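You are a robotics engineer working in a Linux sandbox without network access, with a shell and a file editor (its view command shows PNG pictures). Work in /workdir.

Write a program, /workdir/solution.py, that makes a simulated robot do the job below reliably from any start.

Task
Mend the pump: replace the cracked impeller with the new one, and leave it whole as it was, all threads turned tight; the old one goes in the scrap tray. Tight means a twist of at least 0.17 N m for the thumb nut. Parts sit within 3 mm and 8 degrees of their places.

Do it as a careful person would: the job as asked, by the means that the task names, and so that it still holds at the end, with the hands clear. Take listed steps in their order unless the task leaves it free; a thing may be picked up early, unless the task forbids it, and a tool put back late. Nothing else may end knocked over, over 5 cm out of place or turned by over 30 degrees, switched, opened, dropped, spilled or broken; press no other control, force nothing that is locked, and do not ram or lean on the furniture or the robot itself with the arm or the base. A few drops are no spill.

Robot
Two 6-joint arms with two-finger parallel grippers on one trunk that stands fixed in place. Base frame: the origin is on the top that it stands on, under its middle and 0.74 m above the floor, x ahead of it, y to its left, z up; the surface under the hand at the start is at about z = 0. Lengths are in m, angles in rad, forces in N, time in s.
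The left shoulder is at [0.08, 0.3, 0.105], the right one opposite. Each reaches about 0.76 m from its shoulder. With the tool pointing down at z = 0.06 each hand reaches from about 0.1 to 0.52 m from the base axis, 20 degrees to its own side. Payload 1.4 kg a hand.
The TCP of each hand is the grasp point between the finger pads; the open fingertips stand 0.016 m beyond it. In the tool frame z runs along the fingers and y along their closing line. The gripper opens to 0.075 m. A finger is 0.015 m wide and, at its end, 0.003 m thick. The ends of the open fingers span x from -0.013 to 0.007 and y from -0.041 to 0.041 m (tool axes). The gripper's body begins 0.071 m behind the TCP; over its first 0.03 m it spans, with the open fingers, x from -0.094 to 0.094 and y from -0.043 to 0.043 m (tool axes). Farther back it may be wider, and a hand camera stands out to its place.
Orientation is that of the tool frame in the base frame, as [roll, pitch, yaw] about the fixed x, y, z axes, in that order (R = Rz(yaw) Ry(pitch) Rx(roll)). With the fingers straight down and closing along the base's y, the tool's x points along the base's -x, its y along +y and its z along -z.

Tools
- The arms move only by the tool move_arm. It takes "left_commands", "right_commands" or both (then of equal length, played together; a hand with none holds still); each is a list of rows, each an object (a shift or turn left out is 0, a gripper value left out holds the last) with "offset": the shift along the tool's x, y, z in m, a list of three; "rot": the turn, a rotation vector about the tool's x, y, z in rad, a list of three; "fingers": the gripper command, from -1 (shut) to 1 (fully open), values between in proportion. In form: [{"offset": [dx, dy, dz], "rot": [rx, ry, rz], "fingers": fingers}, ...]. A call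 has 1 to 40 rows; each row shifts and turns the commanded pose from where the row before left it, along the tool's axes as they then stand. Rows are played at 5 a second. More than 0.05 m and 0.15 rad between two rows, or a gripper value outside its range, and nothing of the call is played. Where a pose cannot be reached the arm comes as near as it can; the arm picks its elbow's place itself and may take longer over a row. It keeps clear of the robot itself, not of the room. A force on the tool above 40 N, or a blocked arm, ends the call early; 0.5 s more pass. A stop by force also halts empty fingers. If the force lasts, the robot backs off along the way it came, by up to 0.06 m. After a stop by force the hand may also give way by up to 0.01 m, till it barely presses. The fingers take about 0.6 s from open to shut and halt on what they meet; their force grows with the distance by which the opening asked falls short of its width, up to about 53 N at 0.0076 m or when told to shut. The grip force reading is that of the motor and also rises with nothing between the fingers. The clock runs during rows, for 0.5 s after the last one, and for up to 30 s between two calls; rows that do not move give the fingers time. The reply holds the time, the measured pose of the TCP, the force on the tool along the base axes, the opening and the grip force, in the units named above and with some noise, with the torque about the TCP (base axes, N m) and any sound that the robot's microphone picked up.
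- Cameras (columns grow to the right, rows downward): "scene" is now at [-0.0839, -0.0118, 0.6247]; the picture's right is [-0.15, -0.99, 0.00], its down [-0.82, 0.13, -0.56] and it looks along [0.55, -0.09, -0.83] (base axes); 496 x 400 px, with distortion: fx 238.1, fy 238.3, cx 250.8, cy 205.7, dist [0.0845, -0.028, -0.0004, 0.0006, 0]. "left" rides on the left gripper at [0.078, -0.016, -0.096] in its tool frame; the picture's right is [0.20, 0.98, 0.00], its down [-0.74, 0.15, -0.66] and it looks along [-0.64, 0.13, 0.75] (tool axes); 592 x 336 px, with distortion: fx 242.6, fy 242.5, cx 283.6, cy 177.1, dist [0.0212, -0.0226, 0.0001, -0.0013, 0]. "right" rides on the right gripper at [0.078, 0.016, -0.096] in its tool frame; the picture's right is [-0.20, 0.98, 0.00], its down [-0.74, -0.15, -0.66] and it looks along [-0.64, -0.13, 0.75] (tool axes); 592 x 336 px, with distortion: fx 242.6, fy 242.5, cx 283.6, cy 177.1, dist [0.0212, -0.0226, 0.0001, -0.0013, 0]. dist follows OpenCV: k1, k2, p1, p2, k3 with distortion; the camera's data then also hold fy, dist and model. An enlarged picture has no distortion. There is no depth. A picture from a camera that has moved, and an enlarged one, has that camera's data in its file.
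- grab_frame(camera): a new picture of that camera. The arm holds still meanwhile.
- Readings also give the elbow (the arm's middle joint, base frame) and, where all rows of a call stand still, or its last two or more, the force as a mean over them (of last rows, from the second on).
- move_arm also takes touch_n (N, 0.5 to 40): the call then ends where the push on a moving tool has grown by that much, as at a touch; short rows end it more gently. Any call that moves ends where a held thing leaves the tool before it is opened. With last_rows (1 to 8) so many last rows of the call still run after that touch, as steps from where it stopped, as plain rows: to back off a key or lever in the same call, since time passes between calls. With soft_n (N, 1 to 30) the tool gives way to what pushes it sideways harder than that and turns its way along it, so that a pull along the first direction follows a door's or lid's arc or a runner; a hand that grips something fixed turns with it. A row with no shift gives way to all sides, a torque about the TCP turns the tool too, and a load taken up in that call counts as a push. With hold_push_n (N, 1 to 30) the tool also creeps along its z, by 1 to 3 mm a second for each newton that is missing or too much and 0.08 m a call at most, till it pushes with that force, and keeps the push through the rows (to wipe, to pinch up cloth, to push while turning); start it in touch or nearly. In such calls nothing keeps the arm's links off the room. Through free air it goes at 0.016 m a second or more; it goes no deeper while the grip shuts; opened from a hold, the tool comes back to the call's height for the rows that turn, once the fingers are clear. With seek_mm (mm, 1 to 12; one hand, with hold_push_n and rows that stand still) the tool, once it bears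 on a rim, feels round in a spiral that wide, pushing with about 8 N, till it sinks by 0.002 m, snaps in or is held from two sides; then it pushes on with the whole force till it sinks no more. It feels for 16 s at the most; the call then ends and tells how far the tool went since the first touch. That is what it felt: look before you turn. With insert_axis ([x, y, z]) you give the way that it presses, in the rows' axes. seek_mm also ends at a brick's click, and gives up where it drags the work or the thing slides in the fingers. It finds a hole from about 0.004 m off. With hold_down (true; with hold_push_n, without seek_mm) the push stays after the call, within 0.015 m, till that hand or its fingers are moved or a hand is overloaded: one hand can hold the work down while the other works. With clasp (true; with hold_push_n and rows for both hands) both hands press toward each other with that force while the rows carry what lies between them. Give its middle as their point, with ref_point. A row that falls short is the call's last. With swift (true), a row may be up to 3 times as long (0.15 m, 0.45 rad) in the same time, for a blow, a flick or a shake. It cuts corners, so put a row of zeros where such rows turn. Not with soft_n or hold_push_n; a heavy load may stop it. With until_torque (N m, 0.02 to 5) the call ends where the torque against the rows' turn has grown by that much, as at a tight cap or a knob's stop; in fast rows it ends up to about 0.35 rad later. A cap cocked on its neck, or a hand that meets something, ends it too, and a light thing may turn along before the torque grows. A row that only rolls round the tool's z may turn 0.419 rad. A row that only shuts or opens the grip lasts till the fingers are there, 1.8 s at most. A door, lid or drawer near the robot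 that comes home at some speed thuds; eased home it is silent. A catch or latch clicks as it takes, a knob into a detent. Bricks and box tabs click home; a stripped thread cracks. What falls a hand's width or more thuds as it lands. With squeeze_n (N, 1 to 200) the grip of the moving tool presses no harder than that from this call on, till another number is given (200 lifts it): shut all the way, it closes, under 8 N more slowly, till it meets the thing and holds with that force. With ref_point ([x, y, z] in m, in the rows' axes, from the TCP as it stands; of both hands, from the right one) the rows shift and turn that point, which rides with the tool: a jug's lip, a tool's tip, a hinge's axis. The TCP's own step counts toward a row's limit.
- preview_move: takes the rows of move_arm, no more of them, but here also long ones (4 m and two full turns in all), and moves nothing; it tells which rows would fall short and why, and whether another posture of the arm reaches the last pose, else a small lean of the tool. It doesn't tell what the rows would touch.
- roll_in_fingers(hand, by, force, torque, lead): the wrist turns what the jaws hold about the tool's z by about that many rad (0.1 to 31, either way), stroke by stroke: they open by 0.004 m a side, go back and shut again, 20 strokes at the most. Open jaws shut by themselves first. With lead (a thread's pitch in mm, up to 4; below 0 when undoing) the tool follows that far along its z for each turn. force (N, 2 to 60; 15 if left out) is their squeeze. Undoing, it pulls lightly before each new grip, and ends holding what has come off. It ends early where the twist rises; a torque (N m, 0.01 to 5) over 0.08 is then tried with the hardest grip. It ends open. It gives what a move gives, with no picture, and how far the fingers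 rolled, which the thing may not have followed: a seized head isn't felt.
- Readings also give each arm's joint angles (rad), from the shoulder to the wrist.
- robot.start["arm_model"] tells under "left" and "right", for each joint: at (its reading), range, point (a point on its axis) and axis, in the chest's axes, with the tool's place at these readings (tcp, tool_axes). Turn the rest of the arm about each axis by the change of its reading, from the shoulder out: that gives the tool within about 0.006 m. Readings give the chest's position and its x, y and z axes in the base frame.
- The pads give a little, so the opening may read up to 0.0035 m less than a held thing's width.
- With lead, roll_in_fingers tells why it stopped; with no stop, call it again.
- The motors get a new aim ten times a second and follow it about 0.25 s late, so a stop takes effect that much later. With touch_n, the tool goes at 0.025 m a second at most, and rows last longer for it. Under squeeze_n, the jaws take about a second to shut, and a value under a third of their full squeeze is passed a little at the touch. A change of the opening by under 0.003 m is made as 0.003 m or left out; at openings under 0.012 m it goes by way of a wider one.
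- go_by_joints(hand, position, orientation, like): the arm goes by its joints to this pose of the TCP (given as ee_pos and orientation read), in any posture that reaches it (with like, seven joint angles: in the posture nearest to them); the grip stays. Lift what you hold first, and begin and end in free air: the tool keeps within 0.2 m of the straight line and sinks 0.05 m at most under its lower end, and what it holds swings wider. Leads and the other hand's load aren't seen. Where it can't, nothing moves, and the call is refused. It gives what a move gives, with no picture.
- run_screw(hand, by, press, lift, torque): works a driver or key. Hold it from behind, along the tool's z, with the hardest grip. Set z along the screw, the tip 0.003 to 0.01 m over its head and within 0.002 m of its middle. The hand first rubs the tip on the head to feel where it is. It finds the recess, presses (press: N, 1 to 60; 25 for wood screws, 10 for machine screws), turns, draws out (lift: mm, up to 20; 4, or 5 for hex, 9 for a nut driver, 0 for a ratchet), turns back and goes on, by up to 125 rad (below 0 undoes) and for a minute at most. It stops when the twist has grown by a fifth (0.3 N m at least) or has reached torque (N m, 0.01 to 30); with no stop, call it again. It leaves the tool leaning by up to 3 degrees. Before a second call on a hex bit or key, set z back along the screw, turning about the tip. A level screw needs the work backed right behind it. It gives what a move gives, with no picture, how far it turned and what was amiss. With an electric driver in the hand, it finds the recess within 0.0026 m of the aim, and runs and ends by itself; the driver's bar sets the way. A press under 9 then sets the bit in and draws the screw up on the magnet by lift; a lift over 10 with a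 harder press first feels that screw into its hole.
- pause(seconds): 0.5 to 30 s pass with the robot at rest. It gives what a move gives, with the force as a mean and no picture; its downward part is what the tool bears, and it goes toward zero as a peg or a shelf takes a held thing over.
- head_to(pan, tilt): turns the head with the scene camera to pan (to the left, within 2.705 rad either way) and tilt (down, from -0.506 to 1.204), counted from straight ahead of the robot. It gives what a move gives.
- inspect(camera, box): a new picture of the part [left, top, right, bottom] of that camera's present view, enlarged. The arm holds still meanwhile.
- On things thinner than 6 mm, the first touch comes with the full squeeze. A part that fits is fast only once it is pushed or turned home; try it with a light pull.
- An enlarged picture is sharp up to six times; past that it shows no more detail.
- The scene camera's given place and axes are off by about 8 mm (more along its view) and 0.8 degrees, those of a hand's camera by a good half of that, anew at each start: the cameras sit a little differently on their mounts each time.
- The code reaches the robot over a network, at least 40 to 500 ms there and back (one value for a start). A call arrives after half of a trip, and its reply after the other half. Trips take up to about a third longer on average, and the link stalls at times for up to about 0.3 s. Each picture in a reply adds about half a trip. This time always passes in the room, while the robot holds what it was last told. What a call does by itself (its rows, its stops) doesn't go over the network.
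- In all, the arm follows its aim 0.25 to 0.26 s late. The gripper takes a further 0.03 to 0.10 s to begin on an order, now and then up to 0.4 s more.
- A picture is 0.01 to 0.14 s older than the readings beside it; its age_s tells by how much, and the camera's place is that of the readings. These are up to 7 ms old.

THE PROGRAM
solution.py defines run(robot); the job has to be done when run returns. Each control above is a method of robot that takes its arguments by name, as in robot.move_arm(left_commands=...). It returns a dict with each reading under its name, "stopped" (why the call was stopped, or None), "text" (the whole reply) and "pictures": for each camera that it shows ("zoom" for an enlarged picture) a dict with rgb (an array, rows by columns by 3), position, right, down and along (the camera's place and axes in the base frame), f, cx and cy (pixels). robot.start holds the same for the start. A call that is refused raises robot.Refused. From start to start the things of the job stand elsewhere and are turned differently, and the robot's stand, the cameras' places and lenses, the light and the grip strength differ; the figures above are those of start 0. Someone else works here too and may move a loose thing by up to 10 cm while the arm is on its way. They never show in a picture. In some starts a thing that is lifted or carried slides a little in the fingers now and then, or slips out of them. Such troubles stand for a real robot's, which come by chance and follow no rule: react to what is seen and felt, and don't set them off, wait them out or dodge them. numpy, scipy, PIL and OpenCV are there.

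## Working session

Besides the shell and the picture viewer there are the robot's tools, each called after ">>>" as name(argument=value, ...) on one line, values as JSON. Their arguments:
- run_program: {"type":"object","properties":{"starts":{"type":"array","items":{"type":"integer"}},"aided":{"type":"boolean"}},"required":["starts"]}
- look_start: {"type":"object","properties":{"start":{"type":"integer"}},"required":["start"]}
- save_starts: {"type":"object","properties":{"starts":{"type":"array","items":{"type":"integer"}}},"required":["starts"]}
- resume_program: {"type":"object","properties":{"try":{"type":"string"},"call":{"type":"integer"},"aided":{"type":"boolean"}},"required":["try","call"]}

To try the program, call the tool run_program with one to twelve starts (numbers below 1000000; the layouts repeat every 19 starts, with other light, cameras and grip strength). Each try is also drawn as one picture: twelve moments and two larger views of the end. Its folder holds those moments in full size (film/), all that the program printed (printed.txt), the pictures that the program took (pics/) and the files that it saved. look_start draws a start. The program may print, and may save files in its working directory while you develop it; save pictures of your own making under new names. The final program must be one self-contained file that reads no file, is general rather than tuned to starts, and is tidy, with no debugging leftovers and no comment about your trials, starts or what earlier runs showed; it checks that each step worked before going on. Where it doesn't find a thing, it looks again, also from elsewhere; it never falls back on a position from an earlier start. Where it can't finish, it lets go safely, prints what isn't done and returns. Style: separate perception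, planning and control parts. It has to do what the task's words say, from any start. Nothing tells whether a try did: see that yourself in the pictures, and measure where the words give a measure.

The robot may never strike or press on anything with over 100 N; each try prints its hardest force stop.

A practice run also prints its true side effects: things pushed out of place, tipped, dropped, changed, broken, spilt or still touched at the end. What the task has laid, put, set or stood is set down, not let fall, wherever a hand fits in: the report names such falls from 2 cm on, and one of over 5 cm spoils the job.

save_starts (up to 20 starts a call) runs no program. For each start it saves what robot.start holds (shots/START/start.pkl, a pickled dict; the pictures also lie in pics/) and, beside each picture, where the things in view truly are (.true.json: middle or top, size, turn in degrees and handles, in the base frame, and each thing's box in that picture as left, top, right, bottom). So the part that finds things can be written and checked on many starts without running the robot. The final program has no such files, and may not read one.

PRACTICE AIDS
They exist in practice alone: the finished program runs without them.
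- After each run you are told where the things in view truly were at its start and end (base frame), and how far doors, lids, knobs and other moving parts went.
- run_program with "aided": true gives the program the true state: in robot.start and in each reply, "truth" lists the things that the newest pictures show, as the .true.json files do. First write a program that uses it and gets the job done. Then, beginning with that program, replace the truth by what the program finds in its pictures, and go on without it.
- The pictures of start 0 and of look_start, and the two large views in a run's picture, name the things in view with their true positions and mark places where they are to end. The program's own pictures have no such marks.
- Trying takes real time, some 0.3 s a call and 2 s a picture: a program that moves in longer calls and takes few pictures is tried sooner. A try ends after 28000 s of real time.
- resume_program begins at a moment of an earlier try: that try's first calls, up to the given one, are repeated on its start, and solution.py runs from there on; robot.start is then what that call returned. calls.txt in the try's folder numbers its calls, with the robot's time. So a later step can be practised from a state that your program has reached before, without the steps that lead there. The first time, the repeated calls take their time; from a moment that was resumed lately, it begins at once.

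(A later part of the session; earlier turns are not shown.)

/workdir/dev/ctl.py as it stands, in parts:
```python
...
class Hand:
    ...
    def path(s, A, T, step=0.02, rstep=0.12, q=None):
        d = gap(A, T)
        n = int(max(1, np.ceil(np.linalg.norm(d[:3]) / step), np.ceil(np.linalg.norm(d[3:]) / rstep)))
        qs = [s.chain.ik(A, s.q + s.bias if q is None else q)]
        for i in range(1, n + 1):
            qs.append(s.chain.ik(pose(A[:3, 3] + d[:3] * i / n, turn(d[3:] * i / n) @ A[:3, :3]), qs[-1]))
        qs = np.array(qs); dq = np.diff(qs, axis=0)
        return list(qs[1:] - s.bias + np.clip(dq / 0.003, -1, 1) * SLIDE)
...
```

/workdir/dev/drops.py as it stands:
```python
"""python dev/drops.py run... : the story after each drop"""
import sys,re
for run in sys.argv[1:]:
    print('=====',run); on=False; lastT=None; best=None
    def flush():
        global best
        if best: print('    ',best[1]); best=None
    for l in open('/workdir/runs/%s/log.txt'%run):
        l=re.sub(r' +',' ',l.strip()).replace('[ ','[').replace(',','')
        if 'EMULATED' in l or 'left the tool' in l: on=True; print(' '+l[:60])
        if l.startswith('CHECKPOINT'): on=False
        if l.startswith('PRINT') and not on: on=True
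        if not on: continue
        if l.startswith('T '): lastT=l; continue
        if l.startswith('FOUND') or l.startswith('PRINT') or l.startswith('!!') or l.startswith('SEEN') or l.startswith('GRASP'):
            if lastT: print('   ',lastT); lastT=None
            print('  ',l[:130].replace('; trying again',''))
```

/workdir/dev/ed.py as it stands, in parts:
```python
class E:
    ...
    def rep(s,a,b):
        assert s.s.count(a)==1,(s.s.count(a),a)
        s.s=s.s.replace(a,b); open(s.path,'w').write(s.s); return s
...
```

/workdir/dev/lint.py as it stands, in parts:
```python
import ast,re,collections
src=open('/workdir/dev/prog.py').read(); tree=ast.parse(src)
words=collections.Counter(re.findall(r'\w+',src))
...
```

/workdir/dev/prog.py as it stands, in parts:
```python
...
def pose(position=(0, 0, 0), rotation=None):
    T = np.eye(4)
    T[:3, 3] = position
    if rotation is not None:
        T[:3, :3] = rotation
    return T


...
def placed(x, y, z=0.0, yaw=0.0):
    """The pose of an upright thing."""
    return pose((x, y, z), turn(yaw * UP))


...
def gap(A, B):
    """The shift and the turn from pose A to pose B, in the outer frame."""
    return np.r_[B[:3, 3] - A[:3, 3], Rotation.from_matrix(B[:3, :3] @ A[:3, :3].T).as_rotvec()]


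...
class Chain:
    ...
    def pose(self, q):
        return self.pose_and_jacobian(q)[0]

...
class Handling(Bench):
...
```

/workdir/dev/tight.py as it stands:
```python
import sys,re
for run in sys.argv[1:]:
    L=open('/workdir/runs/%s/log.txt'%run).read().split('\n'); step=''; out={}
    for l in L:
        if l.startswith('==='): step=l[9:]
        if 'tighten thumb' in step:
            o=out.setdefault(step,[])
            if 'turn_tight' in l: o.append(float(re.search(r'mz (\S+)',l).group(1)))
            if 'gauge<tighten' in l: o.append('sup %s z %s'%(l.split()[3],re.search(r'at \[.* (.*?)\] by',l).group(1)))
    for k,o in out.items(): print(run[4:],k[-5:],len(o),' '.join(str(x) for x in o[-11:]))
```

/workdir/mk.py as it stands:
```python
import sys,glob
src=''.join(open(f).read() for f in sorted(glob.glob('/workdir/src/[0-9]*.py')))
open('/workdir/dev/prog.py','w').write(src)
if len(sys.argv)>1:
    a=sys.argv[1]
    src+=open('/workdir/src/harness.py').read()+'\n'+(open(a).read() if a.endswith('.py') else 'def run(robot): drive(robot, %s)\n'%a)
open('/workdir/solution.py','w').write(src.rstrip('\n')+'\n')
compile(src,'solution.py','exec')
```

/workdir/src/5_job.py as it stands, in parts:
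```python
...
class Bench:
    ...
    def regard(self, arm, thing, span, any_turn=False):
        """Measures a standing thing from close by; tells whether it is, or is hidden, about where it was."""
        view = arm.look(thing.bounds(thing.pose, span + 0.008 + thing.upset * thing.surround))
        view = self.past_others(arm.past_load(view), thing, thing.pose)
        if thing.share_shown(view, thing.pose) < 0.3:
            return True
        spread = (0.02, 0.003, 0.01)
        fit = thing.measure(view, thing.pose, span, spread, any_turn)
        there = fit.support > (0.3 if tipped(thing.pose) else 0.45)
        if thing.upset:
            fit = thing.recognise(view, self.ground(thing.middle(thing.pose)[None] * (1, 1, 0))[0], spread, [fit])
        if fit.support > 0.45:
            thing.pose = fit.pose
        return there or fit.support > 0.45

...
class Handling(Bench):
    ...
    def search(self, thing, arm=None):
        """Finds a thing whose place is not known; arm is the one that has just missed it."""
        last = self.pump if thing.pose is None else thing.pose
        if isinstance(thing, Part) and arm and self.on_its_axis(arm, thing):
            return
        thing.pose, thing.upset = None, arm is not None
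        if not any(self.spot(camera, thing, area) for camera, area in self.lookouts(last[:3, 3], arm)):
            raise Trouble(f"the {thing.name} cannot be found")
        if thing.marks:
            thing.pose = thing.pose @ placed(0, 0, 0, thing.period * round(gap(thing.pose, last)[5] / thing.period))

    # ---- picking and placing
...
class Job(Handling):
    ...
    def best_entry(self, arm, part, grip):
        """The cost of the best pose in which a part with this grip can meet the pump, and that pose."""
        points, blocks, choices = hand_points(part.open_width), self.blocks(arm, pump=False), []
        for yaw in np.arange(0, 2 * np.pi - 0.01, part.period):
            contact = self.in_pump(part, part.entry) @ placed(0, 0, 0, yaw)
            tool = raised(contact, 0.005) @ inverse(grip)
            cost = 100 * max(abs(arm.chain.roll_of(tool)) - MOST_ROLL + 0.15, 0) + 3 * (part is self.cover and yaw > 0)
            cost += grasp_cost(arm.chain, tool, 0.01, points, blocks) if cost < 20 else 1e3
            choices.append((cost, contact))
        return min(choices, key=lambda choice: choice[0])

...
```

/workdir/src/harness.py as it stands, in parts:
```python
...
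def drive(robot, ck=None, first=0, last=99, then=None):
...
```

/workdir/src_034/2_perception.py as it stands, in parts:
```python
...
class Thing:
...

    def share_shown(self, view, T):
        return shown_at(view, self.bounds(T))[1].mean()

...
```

```bash
cd /workdir && python dev/drops.py 035_start99 | cut -c1-110 | grep -v "missed\|!!" | head -24; grep "SEEN\|GRASP\|STEP" runs/035_start99/log.txt | sed -n '4,14p' | cut -c1-90
```

```text
===== 035_start99
   PRINT the cover slipped out of the fingers
    T cracked impeller (0.28 0.052 0.069) -90.0 0
   FOUND left 3 0.85 [361.2 262.9 1.5] lean 0 to 135
SEEN l True 8 0.97 [164.6 -75.9 6.2] lean 0 to 4
SEEN l True 9 0.99 [164.0 -76.6 2.8] lean 1 to 13
=== STEP 6 fit the new impeller
SEEN l True 10 0.92 [167.0 142.2 -0.4] lean 1 to -14
SEEN l True 11 0.95 [166.1 141.6 0.1] lean 1 to -16
GRASP l True 0.0122 [166.9 142.1 41.4] lean 179 to 132
=== STEP 7 put the cover on
SEEN l True 18 0.18 [360.5 264.3 -0.8] lean 0 to -85
SEEN l True 24 0.09 [360.5 263.4 -1.2] lean 0 to -77
GRASP l True 0.0255 [360.2 263.6 22.4] lean 180 to 116
=== STEP 8 screw on thumb nut 1
```

```bash
cd /workdir && grep "CHECKPOINT 3" runs/034_start118/log.txt; cat > dev/x_under.py <<'E'
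_rest = Handling.resting_place
def rest(s, part, arms):
    if part is s.cover and not getattr(s, 'fooled', 0):
        s.fooled = 1; nut = max(s.nuts, key=lambda n: n.pose[0, 3]); at = nut.pose[:3, 3] * (1, 1, 0)
        nut.pose = pose((-0.03, 0.09, 0)) @ nut.pose
        return at + (0.01, 0.03, 0)
    return _rest(s, part, arms)
Handling.resting_place = rest
def run(robot): drive(robot, ck='034_start118/ck_3.pkl', first=4)
E
python mk.py dev/x_under.py
```

```text
CHECKPOINT 3 call 179
```

>>> resume_program(try="034_start118", call=179, aided=true)

```text
start 118: the program ran to its end; ended at 1014 s after 417 calls; force stops 0; side effects: none; picture: runs/036_start118/film.png
truly, at the start (base frame, m): new impeller middle [0.166, 0.135, 0.019], turned 4.0 degrees; pump cover middle [0.28, 0.052, 0.085], turned -90.0 degrees; thumb nut middle [0.321, 0.052, 0.084], turned -90.0 degrees; thumb nut middle [0.259, 0.088, 0.084], turned -90.0 degrees; thumb nut middle [0.26, 0.016, 0.084], turned -90.0 degrees; scrap top [0.16, -0.083, 0.004], turned -127.0 degrees; pump leaflet middle [0.494, -0.005, 0.133], turned -78.0 degrees; scrap tray middle [0.16, -0.083, 0.014], turned -127.0 degrees
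truly, at the end (base frame, m): pump cover middle [0.28, 0.051, 0.085], turned 30.0 degrees; thumb nut middle [0.321, 0.052, 0.084], turned 6.0 degrees; thumb nut middle [0.26, 0.088, 0.084], turned -4.0 degrees; thumb nut middle [0.259, 0.016, 0.084], turned 43.0 degrees; cracked impeller middle [0.16, -0.084, 0.023], turned -117.0 degrees; scrap top [0.16, -0.083, 0.004], turned -127.0 degrees; pump leaflet middle [0.494, -0.005, 0.133], turned -78.0 degrees; scrap tray middle [0.16, -0.083, 0.014], turned -127.0 degrees
the cover does not stand where it was put; trying again
the thumb nut 3 is no longer where it stood; trying again
```

```bash
cd /workdir && cat > /tmp/e.py <<'E'
import sys; sys.path.insert(0,'/workdir/dev')
from ed import E
p=E('src/2_perception.py')
p.rep('''    def share_shown(self, view, T):''','''    def turned_like(self, T, last):
        """Of the poses that look the same as T, the one turned least from the last."""
        return T @ placed(0, 0, 0, self.period * round(gap(T, last)[5] / self.period)) if self.marks else T

    def share_shown(self, view, T):''')
p=E('src/5_job.py')
p.rep('''        if thing.marks:
            thing.pose = thing.pose @ placed(0, 0, 0, thing.period * round(gap(thing.pose, last)[5] / thing.period))
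''','''        thing.pose = thing.turned_like(thing.pose, last)
''')
p.rep('''        if fit.support > 0.45:
            thing.pose = fit.pose
''','''        if fit.support > 0.45:
            thing.pose = thing.turned_like(fit.pose, thing.pose)
''')
p.rep("+ 3 * (part is self.cover and yaw > 0)","+ 8 * (part is self.cover and yaw > 0)")
E
python /tmp/e.py; python mk.py; python dev/lint.py; ./smoke.sh '0' '7 drop=cover inplace=1'; python mk.py "last=14"; rm -rf src_037; cp -r src src_037
```

```text
once: ['__add__']
2076 lines; >120: 0 >130: 0 max 120
The pump is mended.|0 calls 361 36s clearance 0.0138 approach pick_up fetch lean 1.0 glide move hover mate|
the cover slipped out of the fingers; trying again|The pump is mended.|7 calls 379 37s clearance 0.0139 approach pick_up fetch lean 1.2 glide move hover mate|
```

>>> run_program(starts=[120,121,122,123,124,125,126,127,128,129,130,131], aided=true)

```text
start 120: the program ran to its end; ended at 966 s after 570 calls; force stops 0; side effects: none; picture: runs/037_start120/film.png
truly, at the start (base frame, m): new impeller middle [0.22, 0.118, 0.019], turned -64.0 degrees; pump cover middle [0.33, 0.002, 0.085], turned -90.0 degrees; thumb nut middle [0.371, 0.002, 0.084], turned -90.0 degrees; thumb nut middle [0.309, 0.038, 0.084], turned -90.0 degrees; thumb nut middle [0.31, -0.034, 0.084], turned -90.0 degrees; scrap top [0.271, -0.19, 0.004], turned -59.0 degrees; scrap tray middle [0.271, -0.19, 0.014], turned -59.0 degrees; pump leaflet middle [0.566, 0.015, 0.133], turned -99.0 degrees
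truly, at the end (base frame, m): pump cover middle [0.33, 0.002, 0.085], turned -89.0 degrees; thumb nut middle [0.371, 0.002, 0.084], turned 22.0 degrees; thumb nut middle [0.31, 0.038, 0.084], turned 39.0 degrees; thumb nut middle [0.31, -0.034, 0.084], turned 11.0 degrees; cracked impeller middle [0.272, -0.188, 0.023], turned -176.0 degrees; scrap top [0.271, -0.19, 0.004], turned -59.0 degrees; scrap tray middle [0.271, -0.19, 0.014], turned -59.0 degrees; pump leaflet middle [0.566, 0.015, 0.133], turned -99.0 degrees
the cover is no longer where it stood; trying again

start 121: the program ran to its end; ended at 1223 s after 616 calls; force stops 0; side effects: none; picture: runs/037_start121/film.png
truly, at the start (base frame, m): new impeller middle [0.34, 0.152, 0.019], turned -116.0 degrees; pump cover middle [0.28, -0.048, 0.085], turned -90.0 degrees; thumb nut middle [0.321, -0.048, 0.084], turned -90.0 degrees; thumb nut middle [0.259, -0.012, 0.084], turned -90.0 degrees; thumb nut middle [0.26, -0.084, 0.084], turned -90.0 degrees; scrap top [0.28, -0.272, 0.004], turned -99.0 degrees; scrap tray middle [0.28, -0.272, 0.014], turned -99.0 degrees; pump leaflet middle [0.485, -0.172, 0.133], turned -100.0 degrees
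truly, at the end (base frame, m): new impeller middle [0.28, -0.048, 0.069], turned -31.0 degrees; pump cover middle [0.28, -0.049, 0.085], turned -90.0 degrees; thumb nut middle [0.321, -0.048, 0.084], turned 10.0 degrees; thumb nut middle [0.259, -0.012, 0.084], turned 4.0 degrees; thumb nut middle [0.259, -0.084, 0.084], turned 32.0 degrees; cracked impeller middle [0.281, -0.273, 0.023], turned -132.0 degrees; scrap top [0.28, -0.272, 0.004], turned -99.0 degrees; scrap tray middle [0.28, -0.272, 0.014], turned -99.0 degrees; pump leaflet middle [0.485, -0.172, 0.133], turned -100.0 degrees
the thumb nut 3 slipped out of the fingers; trying again

start 122: the program ran to its end; ended at 946 s after 552 calls; force stops 0; side effects: none; picture: runs/037_start122/film.png
truly, at the start (base frame, m): new impeller middle [0.25, 0.2, 0.019], turned 31.0 degrees; pump cover middle [0.33, 0.052, 0.085], turned -90.0 degrees; thumb nut middle [0.371, 0.052, 0.084], turned -90.0 degrees; thumb nut middle [0.309, 0.088, 0.084], turned -90.0 degrees; thumb nut middle [0.31, 0.016, 0.084], turned -90.0 degrees; scrap top [0.309, -0.185, 0.004], turned -105.0 degrees; scrap tray middle [0.309, -0.185, 0.014], turned -105.0 degrees; pump leaflet middle [0.521, -0.073, 0.133], turned -96.0 degrees
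truly, at the end (base frame, m): pump cover middle [0.33, 0.052, 0.085], turned -90.0 degrees; thumb nut middle [0.371, 0.052, 0.084], turned 1.0 degrees; thumb nut middle [0.31, 0.088, 0.084], turned 11.0 degrees; thumb nut middle [0.31, 0.016, 0.084], turned -3.0 degrees; cracked impeller middle [0.31, -0.187, 0.023], turned -9.0 degrees; scrap top [0.309, -0.185, 0.004], turned -105.0 degrees; scrap tray middle [0.309, -0.185, 0.014], turned -105.0 degrees; pump leaflet middle [0.521, -0.073, 0.133], turned -96.0 degrees

start 123: the program ran to its end; ended at 1055 s after 551 calls; force stops 0; side effects: none; picture: runs/037_start123/film.png
truly, at the start (base frame, m): new impeller middle [0.359, 0.207, 0.019], turned 80.0 degrees; pump cover middle [0.28, 0.052, 0.085], turned -90.0 degrees; thumb nut middle [0.321, 0.052, 0.084], turned -90.0 degrees; thumb nut middle [0.259, 0.088, 0.084], turned -90.0 degrees; thumb nut middle [0.26, 0.016, 0.084], turned -90.0 degrees; scrap top [0.144, -0.093, 0.004], turned -101.0 degrees; pump leaflet middle [0.568, 0.093, 0.133], turned -88.0 degrees; scrap tray middle [0.144, -0.093, 0.014], turned -101.0 degrees
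truly, at the end (base frame, m): new impeller middle [0.28, 0.052, 0.069], turned 91.0 degrees; pump cover middle [0.28, 0.053, 0.085], turned -90.0 degrees; thumb nut middle [0.321, 0.052, 0.084], turned 33.0 degrees; thumb nut middle [0.26, 0.088, 0.084], turned 24.0 degrees; thumb nut middle [0.26, 0.016, 0.084], turned 22.0 degrees; cracked impeller middle [0.141, -0.094, 0.023], turned -120.0 degrees; scrap top [0.144, -0.093, 0.004], turned -101.0 degrees; pump leaflet middle [0.568, 0.093, 0.133], turned -88.0 degrees; scrap tray middle [0.144, -0.093, 0.014], turned -101.0 degrees

start 124: the program ran to its end; ended at 1146 s after 643 calls; force stops 0; side effects: none; picture: runs/037_start124/film.png
truly, at the start (base frame, m): new impeller middle [0.287, 0.192, 0.019], turned 144.0 degrees; pump cover middle [0.33, 0.052, 0.085], turned -90.0 degrees; thumb nut middle [0.371, 0.052, 0.084], turned -90.0 degrees; thumb nut middle [0.309, 0.088, 0.084], turned -90.0 degrees; thumb nut middle [0.31, 0.016, 0.084], turned -90.0 degrees; scrap top [0.23, -0.159, 0.004], turned -67.0 degrees; pump leaflet middle [0.523, 0.147, 0.133], turned -94.0 degrees; scrap tray middle [0.23, -0.159, 0.014], turned -67.0 degrees
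truly, at the end (base frame, m): pump cover middle [0.33, 0.051, 0.085], turned -90.0 degrees; thumb nut middle [0.371, 0.052, 0.084], turned 8.0 degrees; thumb nut middle [0.31, 0.088, 0.084], turned -77.0 degrees; thumb nut middle [0.31, 0.016, 0.084], turned 12.0 degrees; cracked impeller middle [0.23, -0.16, 0.023], turned -161.0 degrees; scrap top [0.231, -0.16, 0.004], turned -67.0 degrees; pump leaflet middle [0.523, 0.147, 0.133], turned -94.0 degrees; scrap tray middle [0.231, -0.16, 0.014], turned -67.0 degrees
the thumb nut 2 slipped out of the fingers; trying again

start 125: the program ran to its end; ended at 941 s after 535 calls; force stops 0; side effects: none; picture: runs/037_start125/film.png
truly, at the start (base frame, m): new impeller middle [0.176, -0.084, 0.019], turned 94.0 degrees; pump cover middle [0.28, 0.002, 0.085], turned -90.0 degrees; thumb nut middle [0.321, 0.002, 0.084], turned -90.0 degrees; thumb nut middle [0.259, 0.038, 0.084], turned -90.0 degrees; thumb nut middle [0.26, -0.034, 0.084], turned -90.0 degrees; scrap top [0.265, -0.207, 0.004], turned -97.0 degrees; scrap tray middle [0.265, -0.207, 0.014], turned -97.0 degrees; pump leaflet middle [0.512, 0.056, 0.133], turned -70.0 degrees
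truly, at the end (base frame, m): pump cover middle [0.279, 0.002, 0.085], turned -90.0 degrees; thumb nut middle [0.321, 0.002, 0.084], turned 12.0 degrees; thumb nut middle [0.26, 0.038, 0.084], turned 9.0 degrees; thumb nut middle [0.26, -0.034, 0.084], turned 15.0 degrees; cracked impeller middle [0.265, -0.208, 0.023], turned -124.0 degrees; scrap top [0.265, -0.207, 0.004], turned -97.0 degrees; scrap tray middle [0.265, -0.207, 0.014], turned -97.0 degrees; pump leaflet middle [0.512, 0.056, 0.133], turned -70.0 degrees

start 126: the program ran to its end; ended at 969 s after 588 calls; force stops 0; side effects: none; picture: runs/037_start126/film.png
truly, at the start (base frame, m): new impeller middle [0.232, 0.062, 0.019], turned 178.0 degrees; pump cover middle [0.23, -0.098, 0.085], turned -90.0 degrees; thumb nut middle [0.271, -0.098, 0.084], turned -90.0 degrees; thumb nut middle [0.209, -0.062, 0.084], turned -90.0 degrees; thumb nut middle [0.21, -0.134, 0.084], turned -90.0 degrees; scrap top [0.259, -0.335, 0.004], turned -74.0 degrees; scrap tray middle [0.259, -0.335, 0.014], turned -74.0 degrees; pump leaflet middle [0.468, -0.198, 0.133], turned -98.0 degrees
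truly, at the end (base frame, m): pump cover middle [0.229, -0.098, 0.085], turned -90.0 degrees; thumb nut middle [0.271, -0.098, 0.084], turned 7.0 degrees; thumb nut middle [0.21, -0.062, 0.084], turned -9.0 degrees; thumb nut middle [0.21, -0.134, 0.084], turned 22.0 degrees; cracked impeller middle [0.259, -0.335, 0.023], turned -149.0 degrees; scrap top [0.259, -0.335, 0.004], turned -74.0 degrees; scrap tray middle [0.259, -0.335, 0.014], turned -74.0 degrees; pump leaflet middle [0.468, -0.198, 0.133], turned -98.0 degrees

start 127: the program ran to its end; ended at 1042 s after 584 calls; force stops 0; side effects: none; picture: runs/037_start127/film.png
truly, at the start (base frame, m): new impeller middle [0.197, 0.198, 0.019], turned -48.0 degrees; pump cover middle [0.33, -0.048, 0.085], turned -90.0 degrees; thumb nut middle [0.371, -0.048, 0.084], turned -90.0 degrees; thumb nut middle [0.309, -0.012, 0.084], turned -90.0 degrees; thumb nut middle [0.31, -0.084, 0.084], turned -90.0 degrees; scrap top [0.305, -0.292, 0.004], turned -118.0 degrees; scrap tray middle [0.305, -0.292, 0.014], turned -118.0 degrees; pump leaflet middle [0.561, -0.084, 0.133], turned -100.0 degrees
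truly, at the end (base frame, m): pump cover middle [0.33, -0.049, 0.085], turned -90.0 degrees; thumb nut middle [0.371, -0.048, 0.084], turned 18.0 degrees; thumb nut middle [0.31, -0.012, 0.084], turned 10.0 degrees; thumb nut middle [0.31, -0.084, 0.084], turned 5.0 degrees; cracked impeller middle [0.307, -0.293, 0.023], turned -22.0 degrees; scrap top [0.305, -0.292, 0.004], turned -118.0 degrees; scrap tray middle [0.305, -0.292, 0.014], turned -118.0 degrees; pump leaflet middle [0.561, -0.084, 0.133], turned -100.0 degrees
the cracked impeller slipped out of the fingers; trying again

start 128: the program ran to its end; ended at 918 s after 546 calls; force stops 0; side effects: none; picture: runs/037_start128/film.png
truly, at the start (base frame, m): new impeller middle [0.251, 0.176, 0.019], turned 28.0 degrees; pump cover middle [0.33, -0.048, 0.085], turned -90.0 degrees; thumb nut middle [0.371, -0.048, 0.084], turned -90.0 degrees; thumb nut middle [0.309, -0.012, 0.084], turned -90.0 degrees; thumb nut middle [0.31, -0.084, 0.084], turned -90.0 degrees; scrap top [0.24, -0.238, 0.004], turned -102.0 degrees; scrap tray middle [0.24, -0.238, 0.014], turned -102.0 degrees; pump leaflet middle [0.532, 0.06, 0.133], turned -90.0 degrees
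truly, at the end (base frame, m): pump cover middle [0.33, -0.048, 0.085], turned -91.0 degrees; thumb nut middle [0.371, -0.048, 0.084], turned -131.0 degrees; thumb nut middle [0.309, -0.012, 0.084], turned -2.0 degrees; thumb nut middle [0.31, -0.084, 0.084], turned 24.0 degrees; cracked impeller middle [0.24, -0.238, 0.023], turned -169.0 degrees; scrap top [0.24, -0.238, 0.004], turned -102.0 degrees; scrap tray middle [0.24, -0.238, 0.014], turned -102.0 degrees; pump leaflet middle [0.532, 0.06, 0.133], turned -90.0 degrees

start 129: the program ran to its end; ended at 1750 s after 888 calls; force stops 0; side effects: none; picture: runs/037_start129/film.png
truly, at the start (base frame, m): new impeller middle [0.218, 0.215, 0.019], turned -125.0 degrees; pump cover middle [0.23, 0.052, 0.085], turned -90.0 degrees; thumb nut middle [0.271, 0.052, 0.084], turned -90.0 degrees; thumb nut middle [0.209, 0.088, 0.084], turned -90.0 degrees; thumb nut middle [0.21, 0.016, 0.084], turned -90.0 degrees; scrap top [0.164, -0.137, 0.004], turned -65.0 degrees; scrap tray middle [0.164, -0.137, 0.014], turned -65.0 degrees; pump leaflet middle [0.446, -0.077, 0.133], turned -101.0 degrees
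truly, at the end (base frame, m): pump cover middle [0.23, 0.051, 0.085], turned -90.0 degrees; thumb nut middle [0.271, 0.052, 0.084], turned 23.0 degrees; thumb nut middle [0.21, 0.088, 0.084], turned 3.0 degrees; thumb nut middle [0.21, 0.016, 0.084], turned 25.0 degrees; cracked impeller middle [0.163, -0.137, 0.023], turned -118.0 degrees; scrap top [0.164, -0.138, 0.004], turned -65.0 degrees; scrap tray middle [0.164, -0.138, 0.014], turned -65.0 degrees; pump leaflet middle [0.447, -0.077, 0.133], turned -101.0 degrees
the cover is no longer where it stood; trying again
the thumb nut 3 slipped out of the fingers; trying again
the thumb nut 3 could not be picked up; trying again
the thumb nut 3 could not be picked up; trying again
the thumb nut 3 is no longer where it stood; trying again

start 130: the program ran to its end; ended at 898 s after 552 calls; force stops 0; side effects: none; picture: runs/037_start130/film.png
truly, at the start (base frame, m): new impeller middle [0.382, -0.011, 0.019], turned -169.0 degrees; pump cover middle [0.28, 0.052, 0.085], turned -90.0 degrees; thumb nut middle [0.321, 0.052, 0.084], turned -90.0 degrees; thumb nut middle [0.259, 0.088, 0.084], turned -90.0 degrees; thumb nut middle [0.26, 0.016, 0.084], turned -90.0 degrees; scrap top [0.222, -0.123, 0.004], turned -93.0 degrees; scrap tray middle [0.222, -0.123, 0.014], turned -93.0 degrees; pump leaflet middle [0.535, 0.036, 0.133], turned -89.0 degrees
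truly, at the end (base frame, m): new impeller middle [0.28, 0.052, 0.07], turned -88.0 degrees; pump cover middle [0.279, 0.052, 0.085], turned -90.0 degrees; thumb nut middle [0.321, 0.052, 0.084], turned 10.0 degrees; thumb nut middle [0.26, 0.088, 0.084], turned 11.0 degrees; thumb nut middle [0.26, 0.016, 0.084], turned 30.0 degrees; cracked impeller middle [0.221, -0.123, 0.023], turned -154.0 degrees; scrap top [0.222, -0.123, 0.004], turned -93.0 degrees; scrap tray middle [0.222, -0.123, 0.014], turned -93.0 degrees; pump leaflet middle [0.535, 0.036, 0.133], turned -89.0 degrees

start 131: the program ran to its end; ended at 996 s after 594 calls; force stops 0; side effects: none; picture: runs/037_start131/film.png
truly, at the start (base frame, m): new impeller middle [0.158, 0.083, 0.019], turned 84.0 degrees; pump cover middle [0.28, -0.048, 0.085], turned -90.0 degrees; thumb nut middle [0.321, -0.048, 0.084], turned -90.0 degrees; thumb nut middle [0.259, -0.012, 0.084], turned -90.0 degrees; thumb nut middle [0.26, -0.084, 0.084], turned -90.0 degrees; scrap top [0.341, -0.275, 0.004], turned -88.0 degrees; scrap tray middle [0.341, -0.275, 0.014], turned -88.0 degrees; pump leaflet middle [0.558, -0.069, 0.133], turned -91.0 degrees
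truly, at the end (base frame, m): pump cover middle [0.28, -0.048, 0.085], turned -90.0 degrees; thumb nut middle [0.321, -0.048, 0.084], turned -121.0 degrees; thumb nut middle [0.26, -0.012, 0.084], turned 18.0 degrees; thumb nut middle [0.26, -0.084, 0.084], turned 17.0 degrees; cracked impeller middle [0.341, -0.276, 0.023], turned -133.0 degrees; scrap top [0.341, -0.275, 0.004], turned -88.0 degrees; scrap tray middle [0.341, -0.275, 0.014], turned -88.0 degrees; pump leaflet middle [0.558, -0.069, 0.133], turned -91.0 degrees
```

```bash
cd /workdir; ls; python dev/drops.py 037_start129 2>&1 | tail -30; python dev/tight.py $(cd runs; ls -d 037_*) 2>&1 | tail -40
```

```text
build.py
dev
kin0.py
lg.sh
mk.py
mont.py
pics
runs
shots
smoke.sh
solution.py
src
src_029
src_031
src_033
src_034
src_037
start0
   PRINT the thumb nut 3 is no longer where it stood
   FOUND right 540 0.88 [311.3 42.5 16.8] lean 180 to -78
   SEEN l True 541 0.56 [309.8 48.1 18.8] lean 179 to -150
   SEEN l True 547 0.90 [310.1 44.4 14.7] lean 179 to 79
    T thumb nut (0.319 0.035 0.008) 154.0 180
   SEEN l True 548 0.86 [310.9 46.6 15.8] lean 178 to 90
   SEEN l True 549 0.87 [310.7 46.1 15.2] lean 179 to 84
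   GRASP l True 0.0217 [311.5 42.4 16.6] lean 168 to 90
    T thumb nut (0.25 0.195 0.008) -147.0 180
   SEEN l True 551 0.23 [241.0 205.2 14.7] lean 179 to 125
   SEEN l True 557 0.29 [242.5 207.4 13.4] lean 179 to 127
   SEEN l True 563 0.26 [242.8 206.5 13.2] lean 179 to 140
   SEEN l True 569 0.23 [241.7 207.3 12.4] lean 179 to 138
   SEEN l True 575 0.20 [242.3 206.8 12.4] lean 179 to 131
   SEEN l True 581 0.51 [239.8 205.8 13.5] lean 179 to 148
   SEEN l True 587 0.41 [240.0 205.3 13.8] lean 179 to 145
    T thumb nut (0.25 0.195 0.008) -146.0 179
   GRASP l True 0.0213 [240.7 215.0 13.7] lean 142 to -99
    T thumb nut (0.224 0.197 0.01) 78.0 52
   SEEN l True 594 0.24 [208.6 207.4 3.4] lean 52 to 2
   SEEN l True 600 0.38 [206.4 208.9 5.0] lean 53 to 2
   SEEN l True 606 0.25 [206.4 208.7 4.7] lean 53 to 2
    T thumb nut (0.223 0.198 0.01) 78.0 53
   GRASP l True 0.0217 [219.2 210.2 21.6] lean 155 to -178
    T thumb nut (0.234 0.2 0.008) -4.0 0
   SEEN l True 613 0.99 [225.7 209.9 -2.2] lean 0 to -73
   SEEN l True 614 0.96 [225.5 211.1 -2.8] lean 0 to -61
   SEEN l True 615 0.91 [225.1 209.8 -3.0] lean 1 to -67
    T thumb nut (0.233 0.199 0.008) -4.0 0
   GRASP l True 0.0217 [224.9 208.9 21.9] lean 180 to 136
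start120 nut 3 5 0.27 0.32 0.4 sup 0.85 z -0.0 sup 0.77 z 76.1
start120 nut 2 14 0.15 0.29 0.25 0.23 0.15 0.17 0.28 0.33 0.36 sup 0.67 z 0.6 sup 0.73 z 75.8
start120 nut 1 12 0.01 0.03 0.06 0.06 0.02 0.1 0.24 0.32 0.35 sup 0.75 z 0.9 sup 0.60 z 75.9
start121 nut 3 23 0.05 0.14 0.19 0.22 0.21 0.3 0.3 0.32 0.38 sup 0.71 z 0.9 sup 0.64 z 75.9
start121 nut 2 10 0.07 0.09 0.11 0.2 0.26 0.29 0.34 0.38 sup 0.71 z 0.6 sup 0.58 z 76.0
start121 nut 1 13 0.06 0.04 0.06 0.06 0.05 0.11 0.25 0.28 0.35 sup 0.68 z -0.0 sup 0.64 z 76.2
start122 nut 3 10 0.3 0.28 0.3 0.23 0.2 0.22 0.34 0.38 sup 0.72 z -0.2 sup 0.75 z 75.8
start122 nut 2 17 0.05 0.07 0.05 0.06 0.11 0.21 0.3 0.32 0.44 sup 0.66 z 1.0 sup 0.62 z 75.5
start122 nut 1 22 0.24 0.25 0.27 0.21 0.17 0.26 0.31 0.33 0.42 sup 0.70 z 0.8 sup 0.62 z 75.9
start123 nut 3 18 0.07 0.06 0.02 0.07 0.1 0.12 0.28 0.32 0.37 sup 0.72 z 1.2 sup 0.81 z 76.0
start123 nut 2 16 0.02 0.05 0.05 0.06 0.1 0.21 0.28 0.33 0.4 sup 0.69 z 0.7 sup 0.73 z 75.7
start123 nut 1 17 0.05 0.16 0.2 0.2 0.17 0.23 0.34 0.32 0.43 sup 0.82 z 0.5 sup 0.77 z 75.7
start124 nut 3 6 0.19 0.29 0.34 0.39 sup 0.78 z -0.6 sup 0.71 z 76.7
start124 nut 2 13 0.05 0.12 0.27 0.13 0.23 0.24 0.26 0.33 0.4 sup 0.69 z 0.8 sup 0.69 z 75.8
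start124 nut 1 18 0.05 0.05 0.07 0.08 0.17 0.17 0.22 0.3 0.36 sup 0.65 z 0.2 sup 0.48 z 76.3
start125 nut 3 4 0.36 0.39 sup 0.80 z -0.0 sup 0.70 z 76.5
start125 nut 2 6 0.15 0.24 0.34 0.37 sup 0.79 z 0.3 sup 0.70 z 76.1
start125 nut 1 6 0.29 0.3 0.33 0.43 sup 0.72 z 0.1 sup 0.67 z 76.1
start126 nut 3 35 0.07 0.05 0.06 0.05 0.07 0.13 0.25 0.27 0.35 sup 0.54 z 0.4 sup 0.57 z 75.4
start126 nut 2 18 0.06 0.07 0.08 0.19 0.18 0.26 0.31 0.31 0.38 sup 0.62 z 1.3 sup 0.72 z 75.4
start126 nut 1 28 0.12 0.17 0.21 0.18 0.23 0.24 0.29 0.33 0.4 sup 0.65 z -0.8 sup 0.56 z 75.9
start127 nut 3 33 0.04 0.08 0.01 0.05 0.04 0.12 0.27 0.28 0.34 sup 0.57 z 0.6 sup 0.61 z 75.2
start127 nut 2 8 0.2 0.18 0.21 0.28 0.29 0.37 sup 0.69 z 0.7 sup 0.48 z 75.7
start127 nut 1 26 0.07 -0.03 0.05 0.07 0.03 0.13 0.27 0.31 0.35 sup 0.56 z -0.4 sup 0.64 z 75.9
start128 nut 3 19 0.05 0.07 0.04 0.15 0.16 0.17 0.23 0.3 0.35 sup 0.62 z 0.5 sup 0.72 z 75.7
start128 nut 2 4 0.32 0.34 sup 0.73 z -0.2 sup 0.61 z 76.0
start128 nut 1 17 0.05 0.02 0.2 0.2 0.16 0.16 0.25 0.31 0.34 sup 0.75 z 0.0 sup 0.64 z 75.9
start129 nut 3 10 0.11 0.13 0.19 0.18 0.23 0.41 0.33 0.38 sup 0.73 z -0.4 sup 0.68 z 76.2
start129 nut 2 7 0.17 0.23 0.24 0.33 0.41 sup 0.82 z 0.5 sup 0.76 z 75.9
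start129 nut 1 12 0.05 0.05 0.04 0.05 0.03 0.23 0.24 0.29 0.35 sup 0.79 z 0.8 sup 0.60 z 75.7
start130 nut 3 7 0.18 0.21 0.25 0.33 0.4 sup 0.78 z -0.1 sup 0.64 z 76.5
start130 nut 2 11 0.09 0.05 0.09 0.05 0.09 0.2 0.27 0.26 0.43 sup 0.77 z 0.6 sup 0.71 z 76.0
start130 nut 1 12 0.04 0.04 0.03 0.19 0.13 0.26 0.25 0.26 0.37 sup 0.74 z 0.9 sup 0.56 z 75.9
start131 nut 3 22 0.06 0.05 0.08 0.04 0.09 0.15 0.24 0.3 0.36 sup 0.83 z 0.4 sup 0.64 z 75.8
start131 nut 2 7 0.16 0.16 0.24 0.32 0.36 sup 0.75 z 0.5 sup 0.61 z 76.1
start131 nut 1 23 0.04 0.01 0.05 0.05 0.08 0.21 0.23 0.3 0.36 sup 0.72 z -0.7 sup 0.65 z 76.0
```

```bash
cd /workdir; wc -l src/*.py; diff -r src src_037 && echo same; tail -60 src/5_job.py
```

```text
   129 src/1_geometry.py
   671 src/2_perception.py
   221 src/3_planning.py
   246 src/4_control.py
   808 src/5_job.py
   122 src/harness.py
  2197 total
same
        else:
            self.fetch(arm, part, lambda T: self.best_entry(arm, part, inverse(T) @ levelled(part.pose))[0])
            self.mate(arm, self.best_entry(arm, part, part.grip)[1])
        self.release(arm, part)
        if not self.gauge(arm, part, 0.006):
            raise Lost(part, arm, "is not seen in its place")
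        if part.pose[2, 3] > part.seat + 0.002:
            raise Trouble(f"the {part.name} is not home")
        part.pose[2, 3] = part.seat

    def fit_new(self):
        self.install(self.arm_for(self.new.grasp_point() + 0.02 * UP, self.pump[:3, 3] + 0.12 * UP), self.new)

    def put_on_cover(self):
        self.install(self.worker, self.cover)

    # ---- the whole

    def steps(self):
        return ([("find the pump and the parts", self.survey)]
                + [(f"take off {nut.name}", self.unscrew, nut) for nut in self.nuts]
                + [("take off the cover", self.take_off_cover),
                   ("put the cracked impeller in the tray", self.scrap_old),
                   ("fit the new impeller", self.fit_new),
                   ("put the cover on", self.put_on_cover)]
                + [(f"screw on {nut.name}", self.screw_on, nut) for nut in self.nuts]
                + [(f"tighten {nut.name}", self.tighten, nut) for nut in self.nuts[::-1]]
                + [("clear the hands", self.clear_hands)])

    def carry_out(self, step, *args):
        """Does a step; after a mishap it frees the hands, finds what is lost and takes the step up again."""
        lost = None
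        for tries in itertools.count(1):
            try:
                if tries > 1:
                    self.free_hands()
                if lost:
                    self.search(lost.thing, lost.arm)
                    lost = None
                return step(*args)
            except Trouble as trouble:
                if tries == 8 or lost and not isinstance(trouble, Lost):
                    raise
                print(f"{trouble}; trying again")
                lost = trouble if isinstance(trouble, Lost) else None


def run(robot):
    job = Job(robot)
    steps = job.steps()
    for k, (name, step, *args) in enumerate(steps):
        try:
            job.carry_out(step, *args)
        except (Trouble, robot.Refused) as trouble:
            print(f"Stopped, because {trouble}. Not done: {'; '.join(name for name, *_ in steps[k:])}.")
            with contextlib.suppress(Trouble, robot.Refused):
                job.free_hands()
                job.clear_hands()
            return
    print("The pump is mended.")
```

```bash
cd /workdir; python dev/drops.py 037_start129 2>&1 | head -40; ls runs/037_start129; cat runs/037_start129/printed.txt | tail -20
```

```text
===== 037_start129
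   PRINT the cover is no longer where it stood
   FOUND head 70 0.68 [244.4 358.6 -0.2] lean 0 to 87
   SEEN l True 73 0.09 [242.8 362.3 -1.1] lean 1 to -34
   SEEN l True 79 0.13 [243.2 362.0 -1.5] lean 1 to -38
   GRASP l True 0.0256 [241.6 361.1 21.0] lean 180 to -157
    T pump cover (0.23 0.052 0.085) -89.0 0
   !! 325 move_arm None the left tool went since the first touch: [0.0005 -0.0004 -0.0004]
 !! 461 move_arm stopped in row 6 (left hand): the held thing
    T pump cover (0.23 0.052 0.085) -90.0 1
   !! 461 move_arm stopped in row 6 (left hand): the held thing left the tool; the commanded pose is now the measured one stopped in 
   PRINT the thumb nut 3 slipped out of the fingers
   FOUND left 196 0.74 [305.4 49.2 17.7] lean 178 to -148
   SEEN l True 198 0.62 [306.7 48.3 16.9] lean 178 to -159
   SEEN l True 204 0.53 [306.8 48.9 14.0] lean 178 to 136
   SEEN l True 210 0.39 [307.7 51.5 12.7] lean 180 to 118
   SEEN l True 216 0.32 [307.4 50.5 12.5] lean 179 to 139
    T thumb nut (0.314 0.035 0.008) 155.0 180
   SEEN l True 222 0.67 [308.5 45.6 15.6] lean 179 to -79
   SEEN l True 228 0.30 [309.5 46.0 13.2] lean 180 to 142
   PRINT the thumb nut 3 could not be picked up
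   FOUND left 304 0.78 [307.7 45.8 16.9] lean 179 to -166
   SEEN r True 306 0.89 [309.1 45.6 13.3] lean 179 to -167
   SEEN r True 307 0.35 [308.2 47.1 12.8] lean 179 to -178
    T thumb nut (0.271 0.052 0.084) 89.0 0
   SEEN r True 313 0.41 [311.3 47.9 14.9] lean 180 to -71
   SEEN r True 319 0.41 [312.5 50.6 13.9] lean 179 to -169
   SEEN r True 325 0.89 [312.3 47.6 13.6] lean 179 to 173
   SEEN r True 326 0.39 [310.3 47.7 13.9] lean 178 to -118
   PRINT the thumb nut 3 could not be picked up
   FOUND left 430 0.55 [169.7 37.8 88.5] lean 54 to 30
   SEEN l False 434 0.00 [169.7 37.8 88.5] lean 54 to 30
   PRINT the thumb nut 3 is no longer where it stood
   FOUND right 540 0.88 [311.3 42.5 16.8] lean 180 to -78
   SEEN l True 541 0.56 [309.8 48.1 18.8] lean 179 to -150
   SEEN l True 547 0.90 [310.1 44.4 14.7] lean 179 to 79
    T thumb nut (0.319 0.035 0.008) 154.0 180
   SEEN l True 548 0.86 [310.9 46.6 15.8] lean 178 to 90
   SEEN l True 549 0.87 [310.7 46.1 15.2] lean 179 to 84
   GRASP l True 0.0217 [311.5 42.4 16.6] lean 168 to 90
calls.txt
ck_0.pkl
ck_1.pkl
ck_10.pkl
ck_11.pkl
ck_12.pkl
ck_13.pkl
ck_14.pkl
ck_2.pkl
ck_3.pkl
ck_4.pkl
ck_5.pkl
ck_6.pkl
ck_7.pkl
ck_8.pkl
ck_9.pkl
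film
film.png
fits.pkl
log.txt
pics
printed.txt
solution.py
the cover is no longer where it stood; trying again
the thumb nut 3 slipped out of the fingers; trying again
the thumb nut 3 could not be picked up; trying again
the thumb nut 3 could not be picked up; trying again
the thumb nut 3 is no longer where it stood; trying again
```

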